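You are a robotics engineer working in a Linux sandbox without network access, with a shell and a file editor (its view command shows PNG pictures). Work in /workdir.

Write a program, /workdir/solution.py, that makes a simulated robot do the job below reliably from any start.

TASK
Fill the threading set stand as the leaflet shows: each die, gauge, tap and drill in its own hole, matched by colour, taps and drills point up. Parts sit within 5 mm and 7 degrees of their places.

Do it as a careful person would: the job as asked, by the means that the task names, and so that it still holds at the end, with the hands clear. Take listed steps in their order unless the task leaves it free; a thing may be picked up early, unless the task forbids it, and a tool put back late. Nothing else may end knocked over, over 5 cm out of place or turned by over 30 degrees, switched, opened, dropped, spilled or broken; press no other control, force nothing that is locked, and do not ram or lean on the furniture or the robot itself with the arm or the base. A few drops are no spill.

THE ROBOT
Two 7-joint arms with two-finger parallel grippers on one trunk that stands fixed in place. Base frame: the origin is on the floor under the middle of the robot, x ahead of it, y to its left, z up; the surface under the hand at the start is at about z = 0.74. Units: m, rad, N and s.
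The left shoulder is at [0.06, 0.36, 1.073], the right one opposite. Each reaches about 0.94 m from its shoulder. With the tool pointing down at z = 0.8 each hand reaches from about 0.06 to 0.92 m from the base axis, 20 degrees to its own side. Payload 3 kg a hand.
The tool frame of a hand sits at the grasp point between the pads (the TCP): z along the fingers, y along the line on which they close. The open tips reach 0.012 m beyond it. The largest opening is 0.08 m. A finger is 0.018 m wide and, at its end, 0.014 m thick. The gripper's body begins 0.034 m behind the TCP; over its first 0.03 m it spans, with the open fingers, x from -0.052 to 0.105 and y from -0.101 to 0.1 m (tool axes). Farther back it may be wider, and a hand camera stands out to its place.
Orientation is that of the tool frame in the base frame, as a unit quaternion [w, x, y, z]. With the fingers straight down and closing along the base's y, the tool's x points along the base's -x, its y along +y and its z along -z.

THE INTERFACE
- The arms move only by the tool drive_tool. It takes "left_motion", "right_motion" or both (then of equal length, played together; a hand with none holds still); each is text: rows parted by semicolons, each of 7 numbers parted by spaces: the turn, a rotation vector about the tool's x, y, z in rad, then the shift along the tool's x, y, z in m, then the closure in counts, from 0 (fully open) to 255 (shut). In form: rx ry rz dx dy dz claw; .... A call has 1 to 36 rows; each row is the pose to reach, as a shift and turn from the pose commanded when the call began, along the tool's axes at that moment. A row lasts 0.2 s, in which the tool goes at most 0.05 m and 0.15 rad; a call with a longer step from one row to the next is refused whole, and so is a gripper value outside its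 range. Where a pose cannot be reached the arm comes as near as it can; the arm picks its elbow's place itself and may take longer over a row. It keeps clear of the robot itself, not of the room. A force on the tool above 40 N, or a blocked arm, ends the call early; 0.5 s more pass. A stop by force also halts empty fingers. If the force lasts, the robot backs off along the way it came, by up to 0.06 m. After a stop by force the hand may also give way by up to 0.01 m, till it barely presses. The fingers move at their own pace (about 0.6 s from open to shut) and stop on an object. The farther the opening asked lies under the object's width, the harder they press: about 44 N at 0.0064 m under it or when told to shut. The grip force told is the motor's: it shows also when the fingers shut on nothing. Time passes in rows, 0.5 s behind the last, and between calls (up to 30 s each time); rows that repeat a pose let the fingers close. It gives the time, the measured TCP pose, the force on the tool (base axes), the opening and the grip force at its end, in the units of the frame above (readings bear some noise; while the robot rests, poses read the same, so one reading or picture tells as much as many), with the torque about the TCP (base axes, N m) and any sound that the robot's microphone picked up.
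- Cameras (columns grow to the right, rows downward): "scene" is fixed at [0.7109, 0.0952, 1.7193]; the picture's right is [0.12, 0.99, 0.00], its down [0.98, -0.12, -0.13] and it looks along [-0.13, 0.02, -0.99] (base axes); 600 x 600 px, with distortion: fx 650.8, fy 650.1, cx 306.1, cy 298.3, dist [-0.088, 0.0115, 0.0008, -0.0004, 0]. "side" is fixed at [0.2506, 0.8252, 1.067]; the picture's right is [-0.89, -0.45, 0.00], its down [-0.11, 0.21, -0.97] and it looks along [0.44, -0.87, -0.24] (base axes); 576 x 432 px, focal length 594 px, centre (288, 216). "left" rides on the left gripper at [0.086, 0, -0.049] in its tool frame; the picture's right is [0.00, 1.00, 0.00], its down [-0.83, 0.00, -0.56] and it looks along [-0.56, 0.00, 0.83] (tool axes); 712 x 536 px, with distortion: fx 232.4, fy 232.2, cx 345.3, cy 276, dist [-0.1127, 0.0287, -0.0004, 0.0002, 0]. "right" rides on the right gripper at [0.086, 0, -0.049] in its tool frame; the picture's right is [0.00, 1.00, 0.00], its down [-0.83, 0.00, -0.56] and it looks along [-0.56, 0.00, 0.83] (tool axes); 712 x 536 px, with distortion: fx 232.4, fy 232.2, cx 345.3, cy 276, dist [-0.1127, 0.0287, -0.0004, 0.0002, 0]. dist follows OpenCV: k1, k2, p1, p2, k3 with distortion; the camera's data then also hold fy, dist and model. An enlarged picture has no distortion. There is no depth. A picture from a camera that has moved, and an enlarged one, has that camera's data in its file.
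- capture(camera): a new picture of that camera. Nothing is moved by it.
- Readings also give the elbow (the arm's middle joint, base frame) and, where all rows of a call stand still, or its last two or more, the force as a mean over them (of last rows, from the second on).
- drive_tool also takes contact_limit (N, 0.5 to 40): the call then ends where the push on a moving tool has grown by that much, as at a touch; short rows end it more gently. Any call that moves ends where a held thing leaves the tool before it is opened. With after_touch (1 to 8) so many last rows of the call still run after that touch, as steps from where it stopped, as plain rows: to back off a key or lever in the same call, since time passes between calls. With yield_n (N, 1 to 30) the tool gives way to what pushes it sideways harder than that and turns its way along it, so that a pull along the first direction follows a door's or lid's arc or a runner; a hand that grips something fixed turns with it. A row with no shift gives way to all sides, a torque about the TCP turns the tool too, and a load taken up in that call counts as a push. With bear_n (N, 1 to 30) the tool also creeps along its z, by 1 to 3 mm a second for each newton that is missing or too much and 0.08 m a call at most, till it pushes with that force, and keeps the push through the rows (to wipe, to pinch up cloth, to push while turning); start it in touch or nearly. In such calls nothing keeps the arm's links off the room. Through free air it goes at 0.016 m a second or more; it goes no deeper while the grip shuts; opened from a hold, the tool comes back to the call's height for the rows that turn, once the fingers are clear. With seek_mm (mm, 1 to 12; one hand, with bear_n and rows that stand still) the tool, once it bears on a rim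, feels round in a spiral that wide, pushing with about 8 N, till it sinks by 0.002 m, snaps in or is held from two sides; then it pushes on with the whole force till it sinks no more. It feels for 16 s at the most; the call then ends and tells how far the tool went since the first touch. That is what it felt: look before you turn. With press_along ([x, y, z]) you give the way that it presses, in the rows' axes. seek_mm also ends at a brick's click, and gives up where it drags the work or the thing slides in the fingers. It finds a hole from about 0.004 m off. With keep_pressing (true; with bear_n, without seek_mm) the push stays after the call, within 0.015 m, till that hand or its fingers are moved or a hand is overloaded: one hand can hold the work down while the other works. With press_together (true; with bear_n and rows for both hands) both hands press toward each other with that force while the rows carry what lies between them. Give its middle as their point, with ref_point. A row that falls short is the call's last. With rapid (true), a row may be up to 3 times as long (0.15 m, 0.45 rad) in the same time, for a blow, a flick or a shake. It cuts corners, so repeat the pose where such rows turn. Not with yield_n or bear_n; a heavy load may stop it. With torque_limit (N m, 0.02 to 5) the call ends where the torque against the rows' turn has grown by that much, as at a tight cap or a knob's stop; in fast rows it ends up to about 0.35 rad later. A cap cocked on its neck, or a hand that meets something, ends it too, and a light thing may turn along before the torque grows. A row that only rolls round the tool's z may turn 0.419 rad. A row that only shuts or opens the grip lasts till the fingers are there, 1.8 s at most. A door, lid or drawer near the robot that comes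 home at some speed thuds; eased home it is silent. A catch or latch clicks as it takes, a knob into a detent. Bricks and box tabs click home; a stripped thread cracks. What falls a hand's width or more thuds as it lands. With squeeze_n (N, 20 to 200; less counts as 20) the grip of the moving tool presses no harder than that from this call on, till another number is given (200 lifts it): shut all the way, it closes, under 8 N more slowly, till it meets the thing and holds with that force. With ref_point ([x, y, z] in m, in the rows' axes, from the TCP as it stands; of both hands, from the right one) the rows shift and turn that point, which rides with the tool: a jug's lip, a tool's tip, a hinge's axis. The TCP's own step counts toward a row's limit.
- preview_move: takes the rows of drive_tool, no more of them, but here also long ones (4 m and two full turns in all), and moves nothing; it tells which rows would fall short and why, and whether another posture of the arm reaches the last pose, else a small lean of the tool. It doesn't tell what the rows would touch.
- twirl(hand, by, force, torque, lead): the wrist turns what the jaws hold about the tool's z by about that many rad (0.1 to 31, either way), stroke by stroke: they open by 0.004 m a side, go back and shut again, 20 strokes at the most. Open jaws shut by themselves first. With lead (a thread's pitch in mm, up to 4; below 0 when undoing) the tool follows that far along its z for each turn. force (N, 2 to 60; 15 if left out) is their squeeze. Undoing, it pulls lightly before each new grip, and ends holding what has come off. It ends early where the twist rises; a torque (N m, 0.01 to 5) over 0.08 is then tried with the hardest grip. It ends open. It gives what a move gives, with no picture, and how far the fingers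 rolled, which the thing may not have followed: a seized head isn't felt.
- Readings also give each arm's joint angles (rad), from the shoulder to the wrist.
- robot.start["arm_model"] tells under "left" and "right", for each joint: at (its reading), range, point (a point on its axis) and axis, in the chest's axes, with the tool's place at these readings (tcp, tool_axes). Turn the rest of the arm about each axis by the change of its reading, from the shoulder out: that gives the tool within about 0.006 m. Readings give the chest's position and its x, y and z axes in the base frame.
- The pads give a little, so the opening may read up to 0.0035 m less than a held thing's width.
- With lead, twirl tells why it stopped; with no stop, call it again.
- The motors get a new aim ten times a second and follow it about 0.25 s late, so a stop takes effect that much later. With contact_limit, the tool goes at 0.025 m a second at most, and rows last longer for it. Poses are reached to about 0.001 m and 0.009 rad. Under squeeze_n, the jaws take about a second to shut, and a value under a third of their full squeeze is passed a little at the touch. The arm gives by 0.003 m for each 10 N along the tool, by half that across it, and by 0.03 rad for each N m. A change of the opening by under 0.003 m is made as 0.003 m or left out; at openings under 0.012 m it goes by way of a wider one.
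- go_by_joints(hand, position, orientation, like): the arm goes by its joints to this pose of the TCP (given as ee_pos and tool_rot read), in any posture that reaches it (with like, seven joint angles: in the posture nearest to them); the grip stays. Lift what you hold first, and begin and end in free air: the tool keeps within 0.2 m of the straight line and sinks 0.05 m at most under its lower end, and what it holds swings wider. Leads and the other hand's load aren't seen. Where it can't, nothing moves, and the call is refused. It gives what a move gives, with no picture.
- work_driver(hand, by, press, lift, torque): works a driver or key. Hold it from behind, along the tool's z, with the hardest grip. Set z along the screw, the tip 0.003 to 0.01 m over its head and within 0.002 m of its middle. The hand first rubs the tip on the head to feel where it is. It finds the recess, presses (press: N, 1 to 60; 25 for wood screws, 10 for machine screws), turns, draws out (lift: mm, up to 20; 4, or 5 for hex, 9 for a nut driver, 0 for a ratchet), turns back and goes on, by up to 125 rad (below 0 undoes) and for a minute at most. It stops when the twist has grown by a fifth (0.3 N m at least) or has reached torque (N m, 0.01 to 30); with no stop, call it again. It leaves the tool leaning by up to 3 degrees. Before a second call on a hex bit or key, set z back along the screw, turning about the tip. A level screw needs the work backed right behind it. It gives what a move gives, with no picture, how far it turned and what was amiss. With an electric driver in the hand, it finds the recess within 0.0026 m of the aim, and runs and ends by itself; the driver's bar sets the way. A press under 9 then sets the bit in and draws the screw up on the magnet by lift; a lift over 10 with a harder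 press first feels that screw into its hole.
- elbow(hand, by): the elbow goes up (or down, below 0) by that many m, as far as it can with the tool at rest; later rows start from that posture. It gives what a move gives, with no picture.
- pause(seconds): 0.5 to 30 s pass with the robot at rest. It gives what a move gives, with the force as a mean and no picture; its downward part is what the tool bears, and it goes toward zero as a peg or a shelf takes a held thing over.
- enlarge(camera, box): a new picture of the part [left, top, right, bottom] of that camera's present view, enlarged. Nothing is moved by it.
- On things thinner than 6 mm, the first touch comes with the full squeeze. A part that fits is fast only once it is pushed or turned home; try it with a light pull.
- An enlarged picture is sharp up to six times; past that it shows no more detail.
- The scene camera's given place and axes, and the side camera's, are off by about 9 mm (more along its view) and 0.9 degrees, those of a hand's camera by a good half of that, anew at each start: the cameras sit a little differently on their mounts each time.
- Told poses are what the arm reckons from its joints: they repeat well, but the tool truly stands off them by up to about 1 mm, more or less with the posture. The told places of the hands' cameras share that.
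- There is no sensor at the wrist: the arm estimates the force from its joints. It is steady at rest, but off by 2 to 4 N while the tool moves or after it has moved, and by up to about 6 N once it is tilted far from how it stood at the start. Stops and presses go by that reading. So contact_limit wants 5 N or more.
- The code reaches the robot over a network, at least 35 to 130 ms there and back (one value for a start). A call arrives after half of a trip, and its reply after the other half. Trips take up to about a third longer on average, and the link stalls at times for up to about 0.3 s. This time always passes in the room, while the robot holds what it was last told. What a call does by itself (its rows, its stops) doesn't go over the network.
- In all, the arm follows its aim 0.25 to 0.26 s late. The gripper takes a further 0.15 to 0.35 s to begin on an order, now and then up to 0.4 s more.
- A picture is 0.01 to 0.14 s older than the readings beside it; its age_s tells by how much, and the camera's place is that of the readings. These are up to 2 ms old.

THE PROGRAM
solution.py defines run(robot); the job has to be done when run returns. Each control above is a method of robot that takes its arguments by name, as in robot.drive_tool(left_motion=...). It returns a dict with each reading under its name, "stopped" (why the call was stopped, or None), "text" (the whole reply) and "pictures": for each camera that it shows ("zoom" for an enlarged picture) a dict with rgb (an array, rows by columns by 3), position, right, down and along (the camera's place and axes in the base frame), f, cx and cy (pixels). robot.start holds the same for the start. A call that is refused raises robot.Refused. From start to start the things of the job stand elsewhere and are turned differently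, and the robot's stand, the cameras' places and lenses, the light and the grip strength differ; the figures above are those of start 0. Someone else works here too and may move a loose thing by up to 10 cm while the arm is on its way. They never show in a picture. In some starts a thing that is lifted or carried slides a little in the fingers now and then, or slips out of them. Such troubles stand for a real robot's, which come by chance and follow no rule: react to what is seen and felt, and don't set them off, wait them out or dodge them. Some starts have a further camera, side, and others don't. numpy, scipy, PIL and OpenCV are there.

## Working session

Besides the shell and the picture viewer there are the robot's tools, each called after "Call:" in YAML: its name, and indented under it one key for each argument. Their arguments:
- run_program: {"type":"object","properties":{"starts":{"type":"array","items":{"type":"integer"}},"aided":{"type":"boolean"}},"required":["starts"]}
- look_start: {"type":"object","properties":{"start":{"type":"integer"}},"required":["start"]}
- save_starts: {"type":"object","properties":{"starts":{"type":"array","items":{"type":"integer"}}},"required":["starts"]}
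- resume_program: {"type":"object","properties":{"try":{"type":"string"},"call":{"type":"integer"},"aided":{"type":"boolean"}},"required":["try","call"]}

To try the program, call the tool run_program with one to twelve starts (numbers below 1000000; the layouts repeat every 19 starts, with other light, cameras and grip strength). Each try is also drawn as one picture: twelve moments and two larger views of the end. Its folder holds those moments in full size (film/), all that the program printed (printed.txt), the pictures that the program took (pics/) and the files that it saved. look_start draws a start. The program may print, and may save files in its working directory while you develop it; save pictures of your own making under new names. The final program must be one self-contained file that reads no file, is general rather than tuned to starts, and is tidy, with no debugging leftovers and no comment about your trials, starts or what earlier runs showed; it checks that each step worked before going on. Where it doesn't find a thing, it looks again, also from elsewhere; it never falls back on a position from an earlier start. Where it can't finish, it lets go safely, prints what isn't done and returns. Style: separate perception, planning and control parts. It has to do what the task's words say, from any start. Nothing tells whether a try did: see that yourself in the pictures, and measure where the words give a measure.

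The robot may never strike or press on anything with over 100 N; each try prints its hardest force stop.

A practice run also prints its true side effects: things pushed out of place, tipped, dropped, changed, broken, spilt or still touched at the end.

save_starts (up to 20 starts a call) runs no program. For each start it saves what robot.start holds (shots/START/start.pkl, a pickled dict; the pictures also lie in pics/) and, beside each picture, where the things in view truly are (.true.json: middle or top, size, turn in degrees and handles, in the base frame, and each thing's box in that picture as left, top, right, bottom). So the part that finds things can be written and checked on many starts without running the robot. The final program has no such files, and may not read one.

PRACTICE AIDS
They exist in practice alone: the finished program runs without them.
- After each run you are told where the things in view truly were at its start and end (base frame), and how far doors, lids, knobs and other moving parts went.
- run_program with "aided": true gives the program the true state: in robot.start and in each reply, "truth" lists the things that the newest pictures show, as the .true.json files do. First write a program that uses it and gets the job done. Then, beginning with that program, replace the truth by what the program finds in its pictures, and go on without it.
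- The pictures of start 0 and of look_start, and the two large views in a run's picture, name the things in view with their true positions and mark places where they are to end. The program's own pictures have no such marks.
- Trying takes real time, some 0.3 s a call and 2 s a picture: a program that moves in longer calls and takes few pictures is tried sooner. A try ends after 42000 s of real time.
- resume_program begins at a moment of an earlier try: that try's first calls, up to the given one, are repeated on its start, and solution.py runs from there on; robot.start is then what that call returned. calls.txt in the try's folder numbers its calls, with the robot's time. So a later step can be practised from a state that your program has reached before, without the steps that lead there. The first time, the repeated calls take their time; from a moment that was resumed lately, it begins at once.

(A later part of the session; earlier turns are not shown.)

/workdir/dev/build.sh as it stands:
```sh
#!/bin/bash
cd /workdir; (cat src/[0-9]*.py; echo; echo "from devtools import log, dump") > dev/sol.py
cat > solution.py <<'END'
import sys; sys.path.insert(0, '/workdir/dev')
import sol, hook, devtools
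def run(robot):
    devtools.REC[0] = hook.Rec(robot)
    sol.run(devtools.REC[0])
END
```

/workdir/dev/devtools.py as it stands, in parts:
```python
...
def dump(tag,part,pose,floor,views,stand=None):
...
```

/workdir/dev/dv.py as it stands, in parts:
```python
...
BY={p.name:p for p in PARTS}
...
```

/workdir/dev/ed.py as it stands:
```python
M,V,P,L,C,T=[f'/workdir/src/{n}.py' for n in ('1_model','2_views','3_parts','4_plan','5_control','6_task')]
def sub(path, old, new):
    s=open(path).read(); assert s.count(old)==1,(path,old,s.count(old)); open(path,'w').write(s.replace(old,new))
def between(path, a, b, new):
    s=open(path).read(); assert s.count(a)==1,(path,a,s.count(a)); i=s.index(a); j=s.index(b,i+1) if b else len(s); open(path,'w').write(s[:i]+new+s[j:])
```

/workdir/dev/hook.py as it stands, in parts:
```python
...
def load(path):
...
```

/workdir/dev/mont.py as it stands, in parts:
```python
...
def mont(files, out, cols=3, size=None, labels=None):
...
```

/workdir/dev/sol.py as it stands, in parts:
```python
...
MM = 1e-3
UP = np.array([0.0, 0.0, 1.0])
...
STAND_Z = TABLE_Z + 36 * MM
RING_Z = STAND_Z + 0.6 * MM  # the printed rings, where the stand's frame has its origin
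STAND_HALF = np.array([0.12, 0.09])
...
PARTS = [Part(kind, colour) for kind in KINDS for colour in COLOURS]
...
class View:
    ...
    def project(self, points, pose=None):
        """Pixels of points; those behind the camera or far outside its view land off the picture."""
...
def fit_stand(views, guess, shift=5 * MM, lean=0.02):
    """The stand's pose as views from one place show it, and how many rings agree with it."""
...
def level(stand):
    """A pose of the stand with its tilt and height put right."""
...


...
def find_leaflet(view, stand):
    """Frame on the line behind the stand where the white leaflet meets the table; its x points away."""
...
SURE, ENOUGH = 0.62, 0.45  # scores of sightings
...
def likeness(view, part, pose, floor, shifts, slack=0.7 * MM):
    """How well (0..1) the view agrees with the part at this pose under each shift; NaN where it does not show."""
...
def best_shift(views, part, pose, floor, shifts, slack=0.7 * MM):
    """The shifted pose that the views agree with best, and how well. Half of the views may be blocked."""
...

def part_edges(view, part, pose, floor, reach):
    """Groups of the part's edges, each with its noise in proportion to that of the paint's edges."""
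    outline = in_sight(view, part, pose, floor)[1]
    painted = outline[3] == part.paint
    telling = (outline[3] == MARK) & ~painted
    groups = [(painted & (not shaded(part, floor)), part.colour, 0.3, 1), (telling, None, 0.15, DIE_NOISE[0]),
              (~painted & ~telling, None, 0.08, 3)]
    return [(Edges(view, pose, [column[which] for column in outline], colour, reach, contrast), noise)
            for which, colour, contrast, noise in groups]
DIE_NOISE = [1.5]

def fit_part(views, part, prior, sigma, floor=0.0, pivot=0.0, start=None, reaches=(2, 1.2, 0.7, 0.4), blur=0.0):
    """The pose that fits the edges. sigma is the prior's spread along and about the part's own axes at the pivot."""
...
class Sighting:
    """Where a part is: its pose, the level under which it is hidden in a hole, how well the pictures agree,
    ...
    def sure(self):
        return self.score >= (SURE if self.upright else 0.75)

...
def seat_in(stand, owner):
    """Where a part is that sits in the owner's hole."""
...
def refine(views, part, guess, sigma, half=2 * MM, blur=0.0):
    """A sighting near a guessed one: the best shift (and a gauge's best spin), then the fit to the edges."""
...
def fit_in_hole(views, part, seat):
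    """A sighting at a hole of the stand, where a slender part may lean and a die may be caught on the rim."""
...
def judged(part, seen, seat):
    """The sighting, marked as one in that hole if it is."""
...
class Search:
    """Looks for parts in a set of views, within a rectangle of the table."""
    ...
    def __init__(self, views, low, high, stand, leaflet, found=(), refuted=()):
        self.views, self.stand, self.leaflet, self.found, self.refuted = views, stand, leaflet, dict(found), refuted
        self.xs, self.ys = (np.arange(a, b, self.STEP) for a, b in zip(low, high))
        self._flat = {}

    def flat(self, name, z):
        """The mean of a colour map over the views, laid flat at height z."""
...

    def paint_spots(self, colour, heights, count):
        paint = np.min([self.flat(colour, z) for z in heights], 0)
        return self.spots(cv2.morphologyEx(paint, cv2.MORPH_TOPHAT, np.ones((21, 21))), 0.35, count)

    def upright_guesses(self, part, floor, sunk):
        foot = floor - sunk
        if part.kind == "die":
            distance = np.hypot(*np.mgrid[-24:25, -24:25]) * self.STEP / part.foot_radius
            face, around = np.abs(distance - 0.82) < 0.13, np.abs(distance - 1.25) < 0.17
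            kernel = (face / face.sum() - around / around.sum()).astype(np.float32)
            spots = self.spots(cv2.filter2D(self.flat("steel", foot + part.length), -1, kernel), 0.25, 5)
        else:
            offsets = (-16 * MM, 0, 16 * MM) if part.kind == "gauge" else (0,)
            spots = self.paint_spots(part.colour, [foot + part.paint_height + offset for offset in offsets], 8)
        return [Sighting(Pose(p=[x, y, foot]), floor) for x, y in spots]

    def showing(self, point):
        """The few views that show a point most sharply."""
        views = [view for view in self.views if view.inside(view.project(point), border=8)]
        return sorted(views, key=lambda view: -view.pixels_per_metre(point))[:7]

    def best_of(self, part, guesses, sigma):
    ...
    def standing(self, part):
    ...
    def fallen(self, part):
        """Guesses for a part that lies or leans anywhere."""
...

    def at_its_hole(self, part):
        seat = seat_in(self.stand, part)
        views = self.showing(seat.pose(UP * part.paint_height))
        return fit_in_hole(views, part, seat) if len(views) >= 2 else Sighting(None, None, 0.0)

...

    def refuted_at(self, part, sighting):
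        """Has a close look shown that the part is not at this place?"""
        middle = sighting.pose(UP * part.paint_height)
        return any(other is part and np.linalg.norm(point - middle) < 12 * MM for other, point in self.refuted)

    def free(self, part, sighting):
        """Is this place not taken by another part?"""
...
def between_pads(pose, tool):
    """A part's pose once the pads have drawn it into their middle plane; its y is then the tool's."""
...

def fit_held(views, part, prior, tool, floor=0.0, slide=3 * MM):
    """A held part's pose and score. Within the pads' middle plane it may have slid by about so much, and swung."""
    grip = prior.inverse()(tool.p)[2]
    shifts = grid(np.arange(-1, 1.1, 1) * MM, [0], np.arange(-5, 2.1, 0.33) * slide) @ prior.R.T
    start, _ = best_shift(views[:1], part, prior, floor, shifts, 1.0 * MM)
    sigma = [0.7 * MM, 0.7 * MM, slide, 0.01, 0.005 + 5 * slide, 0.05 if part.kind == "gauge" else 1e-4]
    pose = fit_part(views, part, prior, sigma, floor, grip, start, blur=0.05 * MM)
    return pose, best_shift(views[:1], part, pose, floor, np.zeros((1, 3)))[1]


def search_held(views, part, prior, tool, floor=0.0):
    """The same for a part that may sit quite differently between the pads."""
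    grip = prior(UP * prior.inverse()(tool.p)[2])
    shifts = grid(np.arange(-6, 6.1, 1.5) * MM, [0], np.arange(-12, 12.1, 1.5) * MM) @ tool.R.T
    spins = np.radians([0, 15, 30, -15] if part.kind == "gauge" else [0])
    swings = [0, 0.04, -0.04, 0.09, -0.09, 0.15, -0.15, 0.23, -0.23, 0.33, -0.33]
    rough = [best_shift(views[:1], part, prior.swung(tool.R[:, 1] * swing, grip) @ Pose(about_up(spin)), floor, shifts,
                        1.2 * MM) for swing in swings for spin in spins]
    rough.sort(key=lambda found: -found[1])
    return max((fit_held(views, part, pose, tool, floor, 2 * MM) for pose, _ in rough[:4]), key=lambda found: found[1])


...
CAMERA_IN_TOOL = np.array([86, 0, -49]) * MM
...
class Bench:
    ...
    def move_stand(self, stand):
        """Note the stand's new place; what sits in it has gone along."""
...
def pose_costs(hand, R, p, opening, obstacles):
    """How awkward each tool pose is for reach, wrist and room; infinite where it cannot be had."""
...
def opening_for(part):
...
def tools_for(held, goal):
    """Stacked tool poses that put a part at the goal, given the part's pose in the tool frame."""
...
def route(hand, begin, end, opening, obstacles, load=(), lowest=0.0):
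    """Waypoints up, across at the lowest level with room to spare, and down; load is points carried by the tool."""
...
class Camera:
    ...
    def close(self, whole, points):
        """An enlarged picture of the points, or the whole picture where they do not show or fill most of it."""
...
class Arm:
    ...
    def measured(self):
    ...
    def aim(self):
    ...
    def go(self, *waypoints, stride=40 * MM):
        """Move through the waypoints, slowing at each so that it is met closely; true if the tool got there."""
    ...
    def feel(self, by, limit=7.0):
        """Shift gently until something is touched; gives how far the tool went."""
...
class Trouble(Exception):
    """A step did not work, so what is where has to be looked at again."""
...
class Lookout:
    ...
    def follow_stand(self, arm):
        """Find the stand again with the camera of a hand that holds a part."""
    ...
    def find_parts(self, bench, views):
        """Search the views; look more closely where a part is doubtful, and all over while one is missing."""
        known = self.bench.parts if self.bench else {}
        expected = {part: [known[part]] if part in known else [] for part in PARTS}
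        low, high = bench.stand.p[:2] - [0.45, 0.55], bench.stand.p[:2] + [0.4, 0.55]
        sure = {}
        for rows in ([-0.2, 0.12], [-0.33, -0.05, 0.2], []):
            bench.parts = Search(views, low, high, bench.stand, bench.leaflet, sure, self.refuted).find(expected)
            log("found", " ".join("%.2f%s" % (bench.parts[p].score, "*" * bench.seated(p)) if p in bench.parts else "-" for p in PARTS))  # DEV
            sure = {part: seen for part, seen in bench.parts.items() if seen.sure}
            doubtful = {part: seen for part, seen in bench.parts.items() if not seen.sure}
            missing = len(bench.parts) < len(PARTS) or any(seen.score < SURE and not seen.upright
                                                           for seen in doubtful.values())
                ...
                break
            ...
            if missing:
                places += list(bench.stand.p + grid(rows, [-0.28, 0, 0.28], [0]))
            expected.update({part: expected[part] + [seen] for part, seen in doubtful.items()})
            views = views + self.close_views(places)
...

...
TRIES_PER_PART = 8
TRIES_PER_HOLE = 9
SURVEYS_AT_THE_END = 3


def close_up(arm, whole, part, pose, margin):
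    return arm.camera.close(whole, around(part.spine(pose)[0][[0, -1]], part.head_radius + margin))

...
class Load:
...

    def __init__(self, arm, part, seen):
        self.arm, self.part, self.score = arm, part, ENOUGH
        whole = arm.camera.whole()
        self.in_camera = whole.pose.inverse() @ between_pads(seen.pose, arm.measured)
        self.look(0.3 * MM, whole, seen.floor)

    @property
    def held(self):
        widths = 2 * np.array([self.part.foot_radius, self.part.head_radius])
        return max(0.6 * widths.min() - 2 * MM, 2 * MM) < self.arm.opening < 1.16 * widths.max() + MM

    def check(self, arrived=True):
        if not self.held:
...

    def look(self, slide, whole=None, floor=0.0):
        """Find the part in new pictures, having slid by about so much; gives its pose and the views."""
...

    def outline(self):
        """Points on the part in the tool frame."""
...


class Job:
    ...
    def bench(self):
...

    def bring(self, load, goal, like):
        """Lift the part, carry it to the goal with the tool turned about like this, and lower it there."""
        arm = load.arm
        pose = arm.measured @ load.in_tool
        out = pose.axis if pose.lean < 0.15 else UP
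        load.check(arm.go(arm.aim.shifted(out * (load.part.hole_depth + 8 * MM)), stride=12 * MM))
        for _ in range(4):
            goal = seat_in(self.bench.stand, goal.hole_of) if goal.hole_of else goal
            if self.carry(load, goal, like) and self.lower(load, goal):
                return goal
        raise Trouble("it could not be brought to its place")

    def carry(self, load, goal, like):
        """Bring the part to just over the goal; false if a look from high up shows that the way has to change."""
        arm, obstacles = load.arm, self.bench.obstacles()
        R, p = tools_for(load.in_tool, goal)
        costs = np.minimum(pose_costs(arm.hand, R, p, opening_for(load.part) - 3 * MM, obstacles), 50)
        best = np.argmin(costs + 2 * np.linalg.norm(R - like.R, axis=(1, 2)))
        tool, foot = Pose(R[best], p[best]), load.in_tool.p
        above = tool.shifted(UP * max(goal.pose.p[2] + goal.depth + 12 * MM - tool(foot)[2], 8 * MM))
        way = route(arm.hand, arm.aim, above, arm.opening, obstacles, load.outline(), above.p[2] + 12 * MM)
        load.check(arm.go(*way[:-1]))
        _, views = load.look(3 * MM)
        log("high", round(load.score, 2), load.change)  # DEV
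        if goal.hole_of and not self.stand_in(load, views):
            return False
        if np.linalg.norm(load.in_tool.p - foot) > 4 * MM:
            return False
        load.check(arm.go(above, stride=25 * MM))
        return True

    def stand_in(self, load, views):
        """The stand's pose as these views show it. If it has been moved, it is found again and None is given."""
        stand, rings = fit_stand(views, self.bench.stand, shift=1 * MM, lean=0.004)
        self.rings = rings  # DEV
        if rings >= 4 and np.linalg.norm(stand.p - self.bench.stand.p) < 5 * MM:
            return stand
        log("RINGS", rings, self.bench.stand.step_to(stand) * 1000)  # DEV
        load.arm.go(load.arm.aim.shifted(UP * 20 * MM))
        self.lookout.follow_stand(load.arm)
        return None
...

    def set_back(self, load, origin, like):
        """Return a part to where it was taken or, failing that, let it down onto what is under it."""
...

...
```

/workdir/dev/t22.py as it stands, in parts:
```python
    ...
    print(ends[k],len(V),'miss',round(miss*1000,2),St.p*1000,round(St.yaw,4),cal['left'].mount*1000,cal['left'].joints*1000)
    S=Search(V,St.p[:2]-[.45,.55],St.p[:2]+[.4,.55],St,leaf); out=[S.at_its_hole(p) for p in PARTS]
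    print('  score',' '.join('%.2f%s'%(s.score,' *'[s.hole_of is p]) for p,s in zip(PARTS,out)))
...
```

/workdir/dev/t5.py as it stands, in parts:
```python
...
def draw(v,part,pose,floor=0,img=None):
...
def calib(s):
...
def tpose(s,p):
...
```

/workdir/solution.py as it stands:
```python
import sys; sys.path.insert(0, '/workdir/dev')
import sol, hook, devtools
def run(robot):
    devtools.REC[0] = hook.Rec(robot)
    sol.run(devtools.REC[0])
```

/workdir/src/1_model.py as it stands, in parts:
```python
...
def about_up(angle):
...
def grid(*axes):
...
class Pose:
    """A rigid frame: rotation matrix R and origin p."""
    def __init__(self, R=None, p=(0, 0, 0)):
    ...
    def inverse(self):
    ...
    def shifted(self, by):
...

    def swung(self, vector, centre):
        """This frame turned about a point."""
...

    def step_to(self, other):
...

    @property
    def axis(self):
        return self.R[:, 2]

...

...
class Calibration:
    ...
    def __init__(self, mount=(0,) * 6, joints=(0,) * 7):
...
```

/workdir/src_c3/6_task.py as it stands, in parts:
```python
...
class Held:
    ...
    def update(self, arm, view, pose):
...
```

View /workdir/v/a.png

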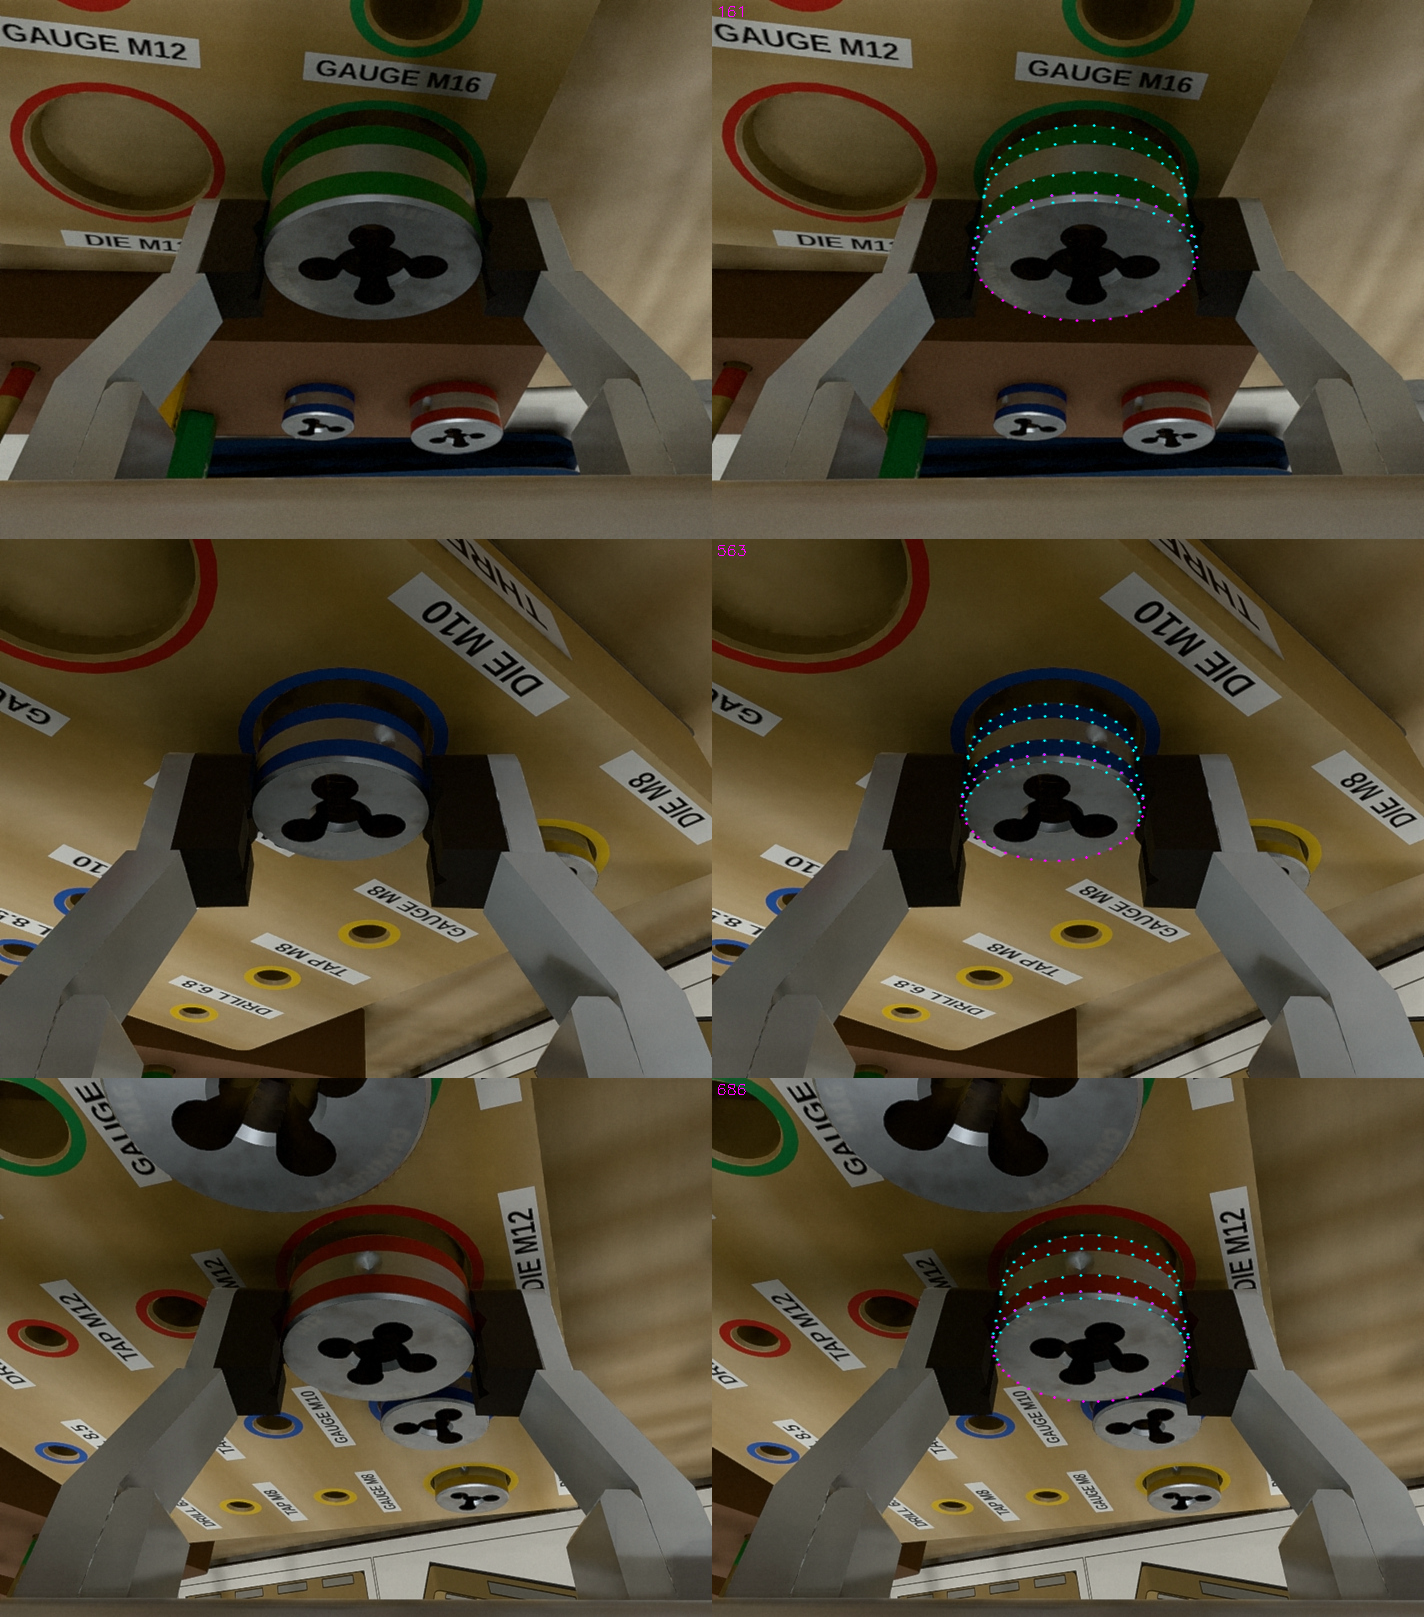

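```bash
cd /workdir/dev && cat > e2.py <<'EOF'
from ed import *
sub(P, "DIE_NOISE = [1.5]\n", "")
sub(P, "DIE_NOISE[0]", "1.5")
# sightings
sub(P, "        return self.score >= (SURE if self.upright else 0.75)", "        return self.score >= (0.5 if self.hole_of else SURE if self.upright else 0.75)")
# search
sub(P, "        self._flat = {}\n", """        local = stand.inverse()(grid(self.xs, self.ys, [RING_Z]))[:, :2].reshape(len(self.xs), len(self.ys), 2)
        self.beside_stand = (np.abs(local) > STAND_HALF).any(-1)
        self._flat = {}
""")
between(P, "    def paint_spots(", "    def showing(", '''    def upright_guesses(self, part, floor, sunk):
        foot, possible = floor - sunk, self.beside_stand | (floor >= STAND_Z)
        if part.kind == "die":
            distance = np.hypot(*np.mgrid[-24:25, -24:25]) * self.STEP / part.foot_radius
            face, around = np.abs(distance - 0.82) < 0.13, np.abs(distance - 1.25) < 0.17
            kernel = (face / face.sum() - around / around.sum()).astype(np.float32)
            spots = self.spots(cv2.filter2D(self.flat("steel", foot + part.length), -1, kernel) * possible, 0.25, 5)
        else:
            offsets = (-16 * MM, 0, 16 * MM) if part.kind == "gauge" else (0,)
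            paint = np.min([self.flat(part.colour, foot + part.paint_height + offset) for offset in offsets], 0)
            spots = self.spots(cv2.morphologyEx(paint, cv2.MORPH_TOPHAT, np.ones((21, 21))) * possible, 0.35, 8)
        return [Sighting(Pose(p=[x, y, foot]), floor) for x, y in spots]

''')
between(P, "    def at_its_hole(", "    def refuted_at(", '''    def at_hole(self, part, owner):
        seat = seat_in(self.stand, owner)
        views = self.showing(seat.pose(UP * part.paint_height))
        return fit_in_hole(views, part, seat) if len(views) >= 2 else Sighting(None, None, 0.0)

    def find(self, expected):
        """Sightings of all parts that can be found; expected maps each part to a list of places to try first."""
        firm, loose = [2 * MM, 2 * MM, 0.2 * MM, 0.002, 0.002], [4 * MM] * 3 + [0.15, 0.15]

        def as_expected(part):
            found = [self.at_hole(part, guess.hole_of or part) if guess.floor == STAND_Z
                     else self.best_of(part, [guess], firm) for guess in expected[part]]
            return max(found, key=lambda seen: seen.score, default=Sighting(None, None, 0.0))

        def in_a_rack(part):
            return self.best_of(part, self.standing(part), firm)

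        def anywhere(part):
            seen = self.best_of(part, expected[part] + self.standing(part) + self.fallen(part), loose)
            at_home = self.at_hole(part, part)
            return at_home if at_home.score > seen.score - 0.05 else judged(part, seen, seat_in(self.stand, part))

        for look in (as_expected, in_a_rack, anywhere):
            sightings = {part: look(part) for part in PARTS if part not in self.found}
            for part, seen in sorted(sightings.items(), key=lambda entry: -entry[1].score):
                if seen.score >= ENOUGH and (seen.sure or look is anywhere) and self.free(part, seen):
                    self.found[part] = seen
        return self.found

''')
between(P, "def fit_held(", "def search_held(", '''def fit_held(views, part, prior, tool, slide):
    """A held part's pose and score. Within the pads' middle plane it may have slid by about so much, and swung."""
    grip = prior.inverse()(tool.p)[2]
    shifts = grid(np.arange(-1, 1.1) * slide / 3, [0], np.arange(-5, 2.1, 1 / 3) * slide) @ prior.R.T
    start, _ = best_shift(views[:1], part, prior, 0.0, shifts, 1.0 * MM)
    spin = 0.05 if part.kind == "gauge" else 1e-4
    sigma = [0.25 * MM + slide / 10, 0.7 * MM, slide, 0.01, 0.009 + 4 * slide, spin]
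    pose = fit_part(views, part, prior, sigma, 0.0, grip, start, blur=0.3 * MM)
    return pose, best_shift(views[:1], part, pose, 0.0, np.zeros((1, 3)))[1]


''')
between(P, "def search_held(", None, '''def search_held(views, part, prior, tool):
    """The same for a part that may sit quite differently between the pads."""
    grip = prior(UP * prior.inverse()(tool.p)[2])
    shifts = grid(np.arange(-6, 6.1, 1.5) * MM, [0], np.arange(-12, 12.1, 1.5) * MM) @ tool.R.T
    spins = np.radians([0, 15, 30, -15] if part.kind == "gauge" else [0])
    swings = [0, 0.04, -0.04, 0.09, -0.09, 0.15, -0.15, 0.23, -0.23, 0.33, -0.33]
    rough = [best_shift(views[:1], part, prior.swung(tool.R[:, 1] * swing, grip) @ Pose(about_up(spin)), 0.0, shifts,
                        1.2 * MM) for swing in swings for spin in spins]
    rough.sort(key=lambda found: -found[1])
    return max((fit_held(views, part, pose, tool, 2 * MM) for pose, _ in rough[:4]), key=lambda found: found[1])
''')
between(T, "    def __init__(self, arm, part, seen):", "    @property\n    def held", '''    def __init__(self, arm, part, seen):
        self.arm, self.part = arm, part
        whole, prior = arm.camera.whole(), between_pads(seen.pose, arm.measured)
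        along, lean = (0.2 * MM, 0.004) if seen.pose.lean < 0.05 else (1.5 * MM, 0.02)
        view = close_up(arm, whole, part, prior, 8 * MM)
        gripped = refine([view], part, Sighting(prior, seen.floor), [1 * MM, 1 * MM, along, lean, lean], 4 * MM, 0.3 * MM)
        self.in_camera, self.in_tool = whole.pose.inverse() @ gripped.pose, arm.measured.inverse() @ gripped.pose
        self.score = gripped.score
        dump("work", part, gripped.pose, seen.floor, [whole, view])  # DEV
        self.change = Pose().step_to(prior.inverse() @ gripped.pose) * 1000  # DEV

''')
between(T, "    def look(self, slide", "    def outline(", '''    def look(self):
        """Find the part in new pictures; gives its pose and the views. It is taken to sit as before unless
        they show otherwise, since one camera can hardly tell a shift along its line of sight."""
        arm, part = self.arm, self.part
        whole = arm.camera.whole()
        prior, paint = whole.pose @ self.in_camera, UP * part.paint_height
        views = [close_up(arm, whole, part, prior, 8 * MM)]
        if part.kind != "die":
            foot = around([prior.p - UP * 6 * MM, prior(UP * 12 * MM)], part.ring_radius + 2 * MM)
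            views.append(arm.camera.close(whole, foot))
        pose, score = fit_held(views, part, prior, arm.measured, 0.3 * MM)
        slid, better = fit_held(views, part, prior, arm.measured, 3 * MM)
        self.note = "(%.2f %.2f %.1f)" % (score, better, np.linalg.norm(pose(paint) - prior(paint)) * 1000)  # DEV
        if max(score, better) < max(self.score - 0.07, ENOUGH):
            slid, better = max((slid, better), search_held(views, part, prior, arm.measured), key=lambda fit: fit[1])
            self.note += " WIDE %.2f" % better  # DEV
        if max(score, better) < 0.3:
            pose = prior
        elif better > score + 0.04 or np.linalg.norm(pose(paint) - prior(paint)) > 0.8 * MM:
            pose, score = slid, better
            self.in_camera = whole.pose.inverse() @ pose
            self.note += " SLID"  # DEV
        dump("work", part, pose, 0.0, [whole] + views)  # DEV
        self.change = Pose().step_to(prior.inverse() @ pose) * 1000  # DEV
        self.in_tool, self.score = arm.measured.inverse() @ pose, score
        return pose, [whole] + views

    def felt_higher(self, by):
        """A touch has shown the foot to be so much higher than it looked: it lies elsewhere on the line of sight."""
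        eye = self.arm.measured(CAMERA_IN_TOOL)
        drop = eye[2] - (self.arm.measured @ self.in_tool).p[2]
        self.in_camera = self.in_camera.shifted(-self.in_camera.p * by / drop)

''')
between(T, "    def bring(", "    def set_back(", '''    def bring(self, load, goal, like):
        """Lift the part, carry it to the goal with the tool turned about like this, and lower it there."""
        arm = load.arm
        pose = arm.measured @ load.in_tool
        out = pose.axis if pose.lean < 0.15 else UP
        load.check(arm.go(arm.aim.shifted(out * (load.part.hole_depth + 8 * MM)), stride=12 * MM))
        for _ in range(5):
            if self.carry(load, self.by_now(goal), like) and self.lower(load, self.by_now(goal)):
                return self.by_now(goal)
        raise Trouble("it could not be brought to its place")

    def by_now(self, goal):
        """The goal, as the stand was last seen."""
        return seat_in(self.bench.stand, goal.hole_of) if goal.hole_of else goal

    def carry(self, load, goal, like):
        """Bring the part to just over the goal; false if a look from high up shows that the way has to change."""
        arm, obstacles = load.arm, self.bench.obstacles()
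        R, p = tools_for(load.in_tool, goal)
        costs = np.minimum(pose_costs(arm.hand, R, p, opening_for(load.part) - 3 * MM, obstacles), 50)
        best = np.argmin(costs + 2 * np.linalg.norm(R - like.R, axis=(1, 2)))
        tool, foot = Pose(R[best], p[best]), load.in_tool.p
        above = tool.shifted(UP * max(goal.pose.p[2] + goal.depth + 12 * MM - tool(foot)[2], 8 * MM))
        way = route(arm.hand, arm.aim, above, arm.opening, obstacles, load.outline(), above.p[2] + 12 * MM)
        load.check(arm.go(*way[:-1]))
        _, views = load.look()
        log("high", load.note, load.change)  # DEV
        if goal.hole_of and not self.stand_in(load, views):
            return False
        if np.linalg.norm(load.in_tool.p - foot) > 4 * MM:
            return False
        load.check(arm.go(above, stride=25 * MM))
        return True

    def stand_in(self, load, views):
        """The stand's pose as these views show it. If it has been moved, it is found again and None is given."""
        stand, rings = fit_stand(views, self.bench.stand, shift=1 * MM, lean=0.004)
        self.rings = "%d %.1f" % (rings, (stand.p[2] - RING_Z) * 1000)  # DEV
        if rings >= 4 and np.linalg.norm(stand.p - self.bench.stand.p) < 3 * MM:
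            if rings >= 7:
                self.bench.move_stand(level(stand))
            return stand
        log("RINGS", rings, self.bench.stand.step_to(stand) * 1000)  # DEV
        load.arm.go(load.arm.aim.shifted(UP * 20 * MM))
        self.lookout.follow_stand(load.arm)
        return None

    def steer(self, load, goal, gap, aside):
        """Look, and bring the foot upright to a gap over the goal's mouth; false if the stand has been moved."""
        pose, views = load.look()
        mouth = goal.pose.p + UP * goal.depth
        if goal.hole_of:
            stand = self.stand_in(load, views)
            if not stand:
                return False
            mouth = stand(goal.hole_of.hole) + UP * (STAND_Z - RING_Z)
        lean = np.cross(pose.axis, goal.pose.axis)
        log("  off", (mouth - pose.p) * 1000, "lean", lean[:2] * 1000, load.note, self.rings, load.change[[0, 2, 4]])  # DEV
        lean *= np.linalg.norm(lean) > (0.012 if gap > 2 * MM else 0.025)
        miss = mouth + about_up(load.arm.aim.yaw) @ np.r_[aside, gap] - pose.p
        miss[:2] -= 0.4 * np.clip(miss[:2], -0.6 * MM, 0.6 * MM)  # part of a small miss is the last move's scatter
        load.check(load.arm.go(load.arm.aim.swung(lean, pose.p).shifted(miss)))
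        return True

    def lower(self, load, goal):
        """Steer the foot down to the goal by sight and feel it home; false if the stand has been moved."""
        arm, part = load.arm, load.part
        if not goal.depth:
            pose, _ = load.look()
            load.check(arm.go(arm.aim.swung(np.cross(pose.axis, goal.pose.axis), pose.p)))
            arm.feel(-UP * 35 * MM, limit=6)
            return True
        for attempt, aside in enumerate(ASIDES):
            if not all(self.steer(load, goal, gap, aside) for gap in GAPS[attempt > 0:]):
                return False
            sunk = arm.feel(-UP * (GAPS[-1] + goal.depth + 8 * MM)) - GAPS[-1]
            log("sunk", part.name, round(sunk * 1000, 1), arm.force)  # DEV
            load.check()
            if part.kind == "die":
                enough = 1 * MM if attempt < 2 else -2 * MM  # the fingertips may meet the stand first
            else:
                enough = goal.depth - 4 * MM if attempt < 3 else 8 * MM
            if sunk > enough:
                return True
            if part.kind != "die" and sunk < 3 * MM:
                load.felt_higher(0.7 * sunk)
            load.check(arm.go(arm.aim.shifted(UP * (max(sunk, 0) + 6 * MM)), stride=12 * MM))
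        raise Trouble("it did not go into the hole")

''')
sub(T, "TRIES_PER_HOLE = 9\n", "")
sub(T, "SURVEYS_AT_THE_END = 3\n", '''SURVEYS_AT_THE_END = 3
GAPS = np.array([7, 3.5, 1.2]) * MM  # over a hole's mouth, after each look
ASIDES = np.array([(0, 0), (0, 0), (0.7, 0), (-0.7, 0), (0, 0.6), (0, -0.6), (1.5, 0), (-1.5, 0), (0, 0), (2.3, 0),
                   (-2.3, 0)]) * MM  # of each try at a hole, mostly towards and away from the camera
''')
EOF
python3 e2.py && bash build.sh && sed -i 's/S.at_its_hole(p)/S.at_hole(p,p)/' t22.py && python3 -c "import sol" && timeout 550 python3 t12.py 0 3 11 18
```

```text
0 4.6 0.89 0.92 0.91 0.94 0.98(0) 0.88(8) 0.93(0) 0.88(-1) 0.73 0.71 0.85 0.77 0.82 0.73 0.79 0.82 0.84
3 7.2 0.48 yellow die [ 210.13 -158.07    0.41] [0.02 0.01 1.  ] 0.89 0.93 0.91 0.98(11) 0.81(2) 0.94 red gauge [-1.42  1.45 -0.14] [ 0. -0.  1.](1) 0.90 green gauge [  6.04 -39.07  10.37] [-0.15  0.99  0.02](-26) 0.75 0.73 0.79 0.79 0.84 0.74 0.77 red drill [-1.04  1.93 -0.47] [ 0. -0.  1.] 0.84 0.937
11 4.6 0.84 0.87 0.92 0.93 0.97(-12) 0.78(7) 0.93(-1) 0.89(0) 0.74 0.71 0.76 0.76 0.78 0.74 0.76 0.78 0.947
18 5.0 0.86 0.84 0.91 0.92 0.98(-9) 0.77(8) 0.92(2) 0.89(0) 0.73 0.73 0.80 0.78 0.79 0.70 0.79 0.83 0.953
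```

```bash
cd /workdir/dev && cat t5.py | head -30; cat > t33.py <<'EOF'
from t5 import *
import dv
from mont import mont
s=int(sys.argv[1]); p=dv.BY[sys.argv[2]]
V=views(s,[k for k in range(28) if k not in (0,4,7,10,13,16,19,22,25)]); St=Pose(*calib(s)['stand'])
v=views(s,[0])[0]; F=find_leaflet(v,St)
S=Search(V,St.p[:2]-[0.35,0.45],St.p[:2]+[0.3,0.45],St,F)
P,fl=tpose(s,p); print(P.p,fl,St.inverse()(P.p))
print([g.pose.p for g in S.standing(p)])
W=S.showing(P(UP*p.paint_height)); f=refine(W,p,Sighting(P,fl),[2*MM,2*MM,.2*MM,.002,.002],4*MM,.3*MM); print(f.score,f.pose.p-P.p,[likeness(w,p,f.pose,fl,np.zeros((1,3)))[0].round(2) for w in W])
ims=[]
for w in W:
    c=np.int32(w.project(P(UP*p.paint_height))); im=np.pad(dv.draw(w,p,f.pose,fl),((80,80),(80,80),(0,0)))[c[1]:c[1]+160,c[0]:c[0]+160]; ims.append(cv2.resize(im,None,fx=2,fy=2))
mont(ims,'/workdir/v/a.png',4,None,['']*len(ims))
EOF
python3 t33.py 3 "yellow die"
```

```text
from t1 import *
import os
from mont import mont
def draw(v,part,pose,floor=0,img=None):
    img=v.rgb[:,:,::-1].copy() if img is None else img
    f,o=in_sight(v,part,pose,floor); px,n,_=across(v,pose,o)
    for p,k in zip(px,o[3]): cv2.circle(img,tuple(np.int32(np.clip(p,-999,9999)*16)),12,(255,0,255) if k==MARK else (255,255,0),-1,cv2.LINE_AA,4)
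    return img
def calib(s):
    fn=f'/workdir/dev/cal{s}.pkl'
    if not os.path.exists(fn):
        T=tstand(s); out={}; st=[]
        for h,ks in (('left',range(5,16,3)),('right',range(17,28,3))):
            sights=[]
            for k in ks:
                v=View(L(s,k)); g2,sc=search_stand(v,T.p[:2],(0.03,0.03),T.yaw+np.radians(np.arange(-2,2.1,1)))
                sights.append((v.told, v.told.inverse()@fit_stand([v],g2,shift=0.02)[0]))
            def res(x):
                M=Pose().nudged(x[:6]); St=T.nudged(np.r_[x[6:8],0,0,0,x[8]])
                return np.concatenate([St.step_to(c@M@f)/([0.5*MM]*3+[0.002]*3) for c,f in sights])
            x,C=robust_solve(res,np.zeros(9),[.006]*3+[.01]*3+[.02,.02,.1]); out[h]=x[:6]; st.append(x[6:])
        x=np.mean(st,0); St=T.nudged(np.r_[x[:2],0,0,0,x[2]]); out['stand']=(St.R,St.p)
        v=View(L(s,0)); g,sc=search_stand(v,(0.68,0.05),(0.22,0.3),np.radians(np.arange(0,360,2)))
        z=View(L(s,1)); f,n=fit_stand([z],g,shift=0.02)
        out['scene']=Pose().step_to(z.told.inverse()@St@f.inverse()@z.told)
        out['cast']={h:colour_cast(View(L(s,k),Pose().nudged(out[h])),St) for h,k in (('scene',1),('left',11),('right',23))}
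        pickle.dump(out,open(fn,'wb'))
    return pickle.load(open(fn,'rb'))
def views(s,ks):
    c=calib(s); return [View(p,np.zeros((7,6)),Calibration(c[p['cam']]),c['cast'][p['cam']]) for p in (L(s,k) for k in ks)]
[ 0.55 -0.09  0.77] 0.766 [-0.24  0.21 -0.01]
[array([ 0.76, -0.25,  0.77]), array([ 0.76, -0.3 ,  0.77]), array([0.95, 0.07, 0.77]), array([0.95, 0.04, 0.77]), array([0.68, 0.58, 0.77]), array([ 0.77, -0.32,  0.74]), array([ 0.94, -0.02,  0.74]), array([ 0.56, -0.11,  0.74]), array([0.75, 0.46, 0.74]), array([0.75, 0.43, 0.74])]
0.6193325912803581 [-0.  0. -0.] [np.float64(0.62)]
```

View /workdir/v/a.png

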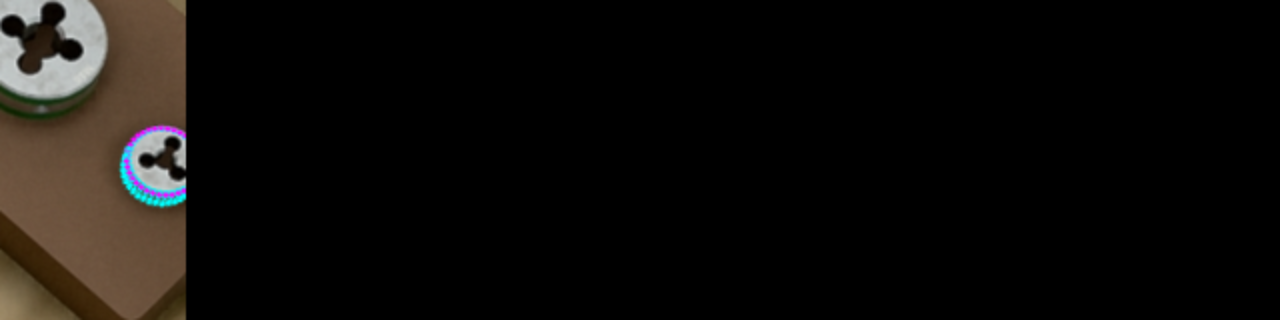

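```bash
cd /workdir/dev && cat > e3.py <<'EOF'
from ed import *
sub(T, "        for rows in ([-0.2, 0.12], [-0.33, -0.05, 0.2], []):", "        for rows in ([], [-0.2, 0.12], [-0.33, -0.05, 0.2], None):")
between(T, "            missing = len(bench.parts) < len(PARTS) or any(", "            expected.update(", '''            missing = len(bench.parts) < len(PARTS) or any(seen.score < SURE and seen.floor != STAND_Z
                                                           for seen in doubtful.values())
            if rows is None or not (missing or doubtful and not rows):
                break
            places = [seen.pose(UP * part.paint_height) for part, seen in doubtful.items()]
            places += list(bench.stand.p + grid(rows, [-0.28, 0, 0.28], [0]))
''')
EOF
python3 e3.py && bash build.sh && python3 -c "
from sol import *
print(grid([], [-0.28, 0, 0.28], [0]).shape)"
```

```text
(0, 3)
```

Call:
run_program:
  starts: [1]

```text
start 1: the program ran to its end; ended at 744 s after 904 calls; force stops 0; side effects: none; picture: runs/015_start1/film.png
truly, at the start (base frame, m): threading set stand middle [0.631, 0.014, 0.758], turned 167.0 degrees; yellow-banded round die middle [0.551, -0.219, 0.77], turned -84.0 degrees; thread plug gauge middle [0.649, 0.203, 0.779], turned -98.0 degrees; yellow-banded thread tap middle [0.727, -0.225, 0.78], turned -84.0 degrees; yellow-banded drill bit middle [0.764, 0.188, 0.798], turned -98.0 degrees; blue-banded round die middle [0.595, 0.237, 0.771], turned -98.0 degrees; thread plug gauge middle [0.669, -0.232, 0.781], turned -84.0 degrees; blue-banded thread tap middle [0.713, 0.247, 0.784], turned -98.0 degrees; blue-banded drill bit middle [0.778, -0.167, 0.802], turned -84.0 degrees; red-banded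 round die middle [0.537, 0.245, 0.773], turned -98.0 degrees; thread plug gauge middle [0.663, -0.18, 0.783], turned -84.0 degrees; red-banded thread tap middle [0.706, 0.196, 0.788], turned -98.0 degrees; red-banded drill bit middle [0.784, -0.219, 0.81], turned -84.0 degrees; green-banded round die middle [0.608, -0.212, 0.775], turned -84.0 degrees; thread plug gauge middle [0.656, 0.255, 0.785], turned -98.0 degrees; green-banded thread tap middle [0.721, -0.174, 0.795], turned -84.0 degrees
truly, at the end (base frame, m): threading set stand middle [0.631, 0.014, 0.758], turned 167.0 degrees; yellow-banded round die middle [0.728, 0.044, 0.776], turned -32.0 degrees; thread plug gauge middle [0.716, -0.004, 0.789], turned -136.0 degrees; yellow-banded thread tap middle [0.707, -0.041, 0.79], turned -64.0 degrees; yellow-banded drill bit middle [0.698, -0.077, 0.808], turned -95.0 degrees; blue-banded round die middle [0.671, 0.058, 0.776], turned -135.0 degrees; thread plug gauge middle [0.659, 0.01, 0.791], turned 5.0 degrees; blue-banded thread tap middle [0.651, -0.028, 0.794], turned -143.0 degrees; blue-banded drill bit middle [0.642, -0.064, 0.812], turned -76.0 degrees; red-banded round die middle [0.615, 0.072, 0.778], turned -79.0 degrees; thread plug gauge middle [0.603, 0.023, 0.793], turned -160.0 degrees; red-banded thread tap middle [0.595, -0.014, 0.798], turned 20.0 degrees; red-banded drill bit middle [0.586, -0.051, 0.82], turned -64.0 degrees; green-banded round die middle [0.558, 0.085, 0.78], turned 17.0 degrees; thread plug gauge middle [0.547, 0.036, 0.795], turned -111.0 degrees; green-banded thread tap middle [0.538, -0.001, 0.805], turned -23.0 degrees
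blue die: it is no longer in the fingers
yellow gauge: it is not seen where it was put
All parts are in their holes.
```

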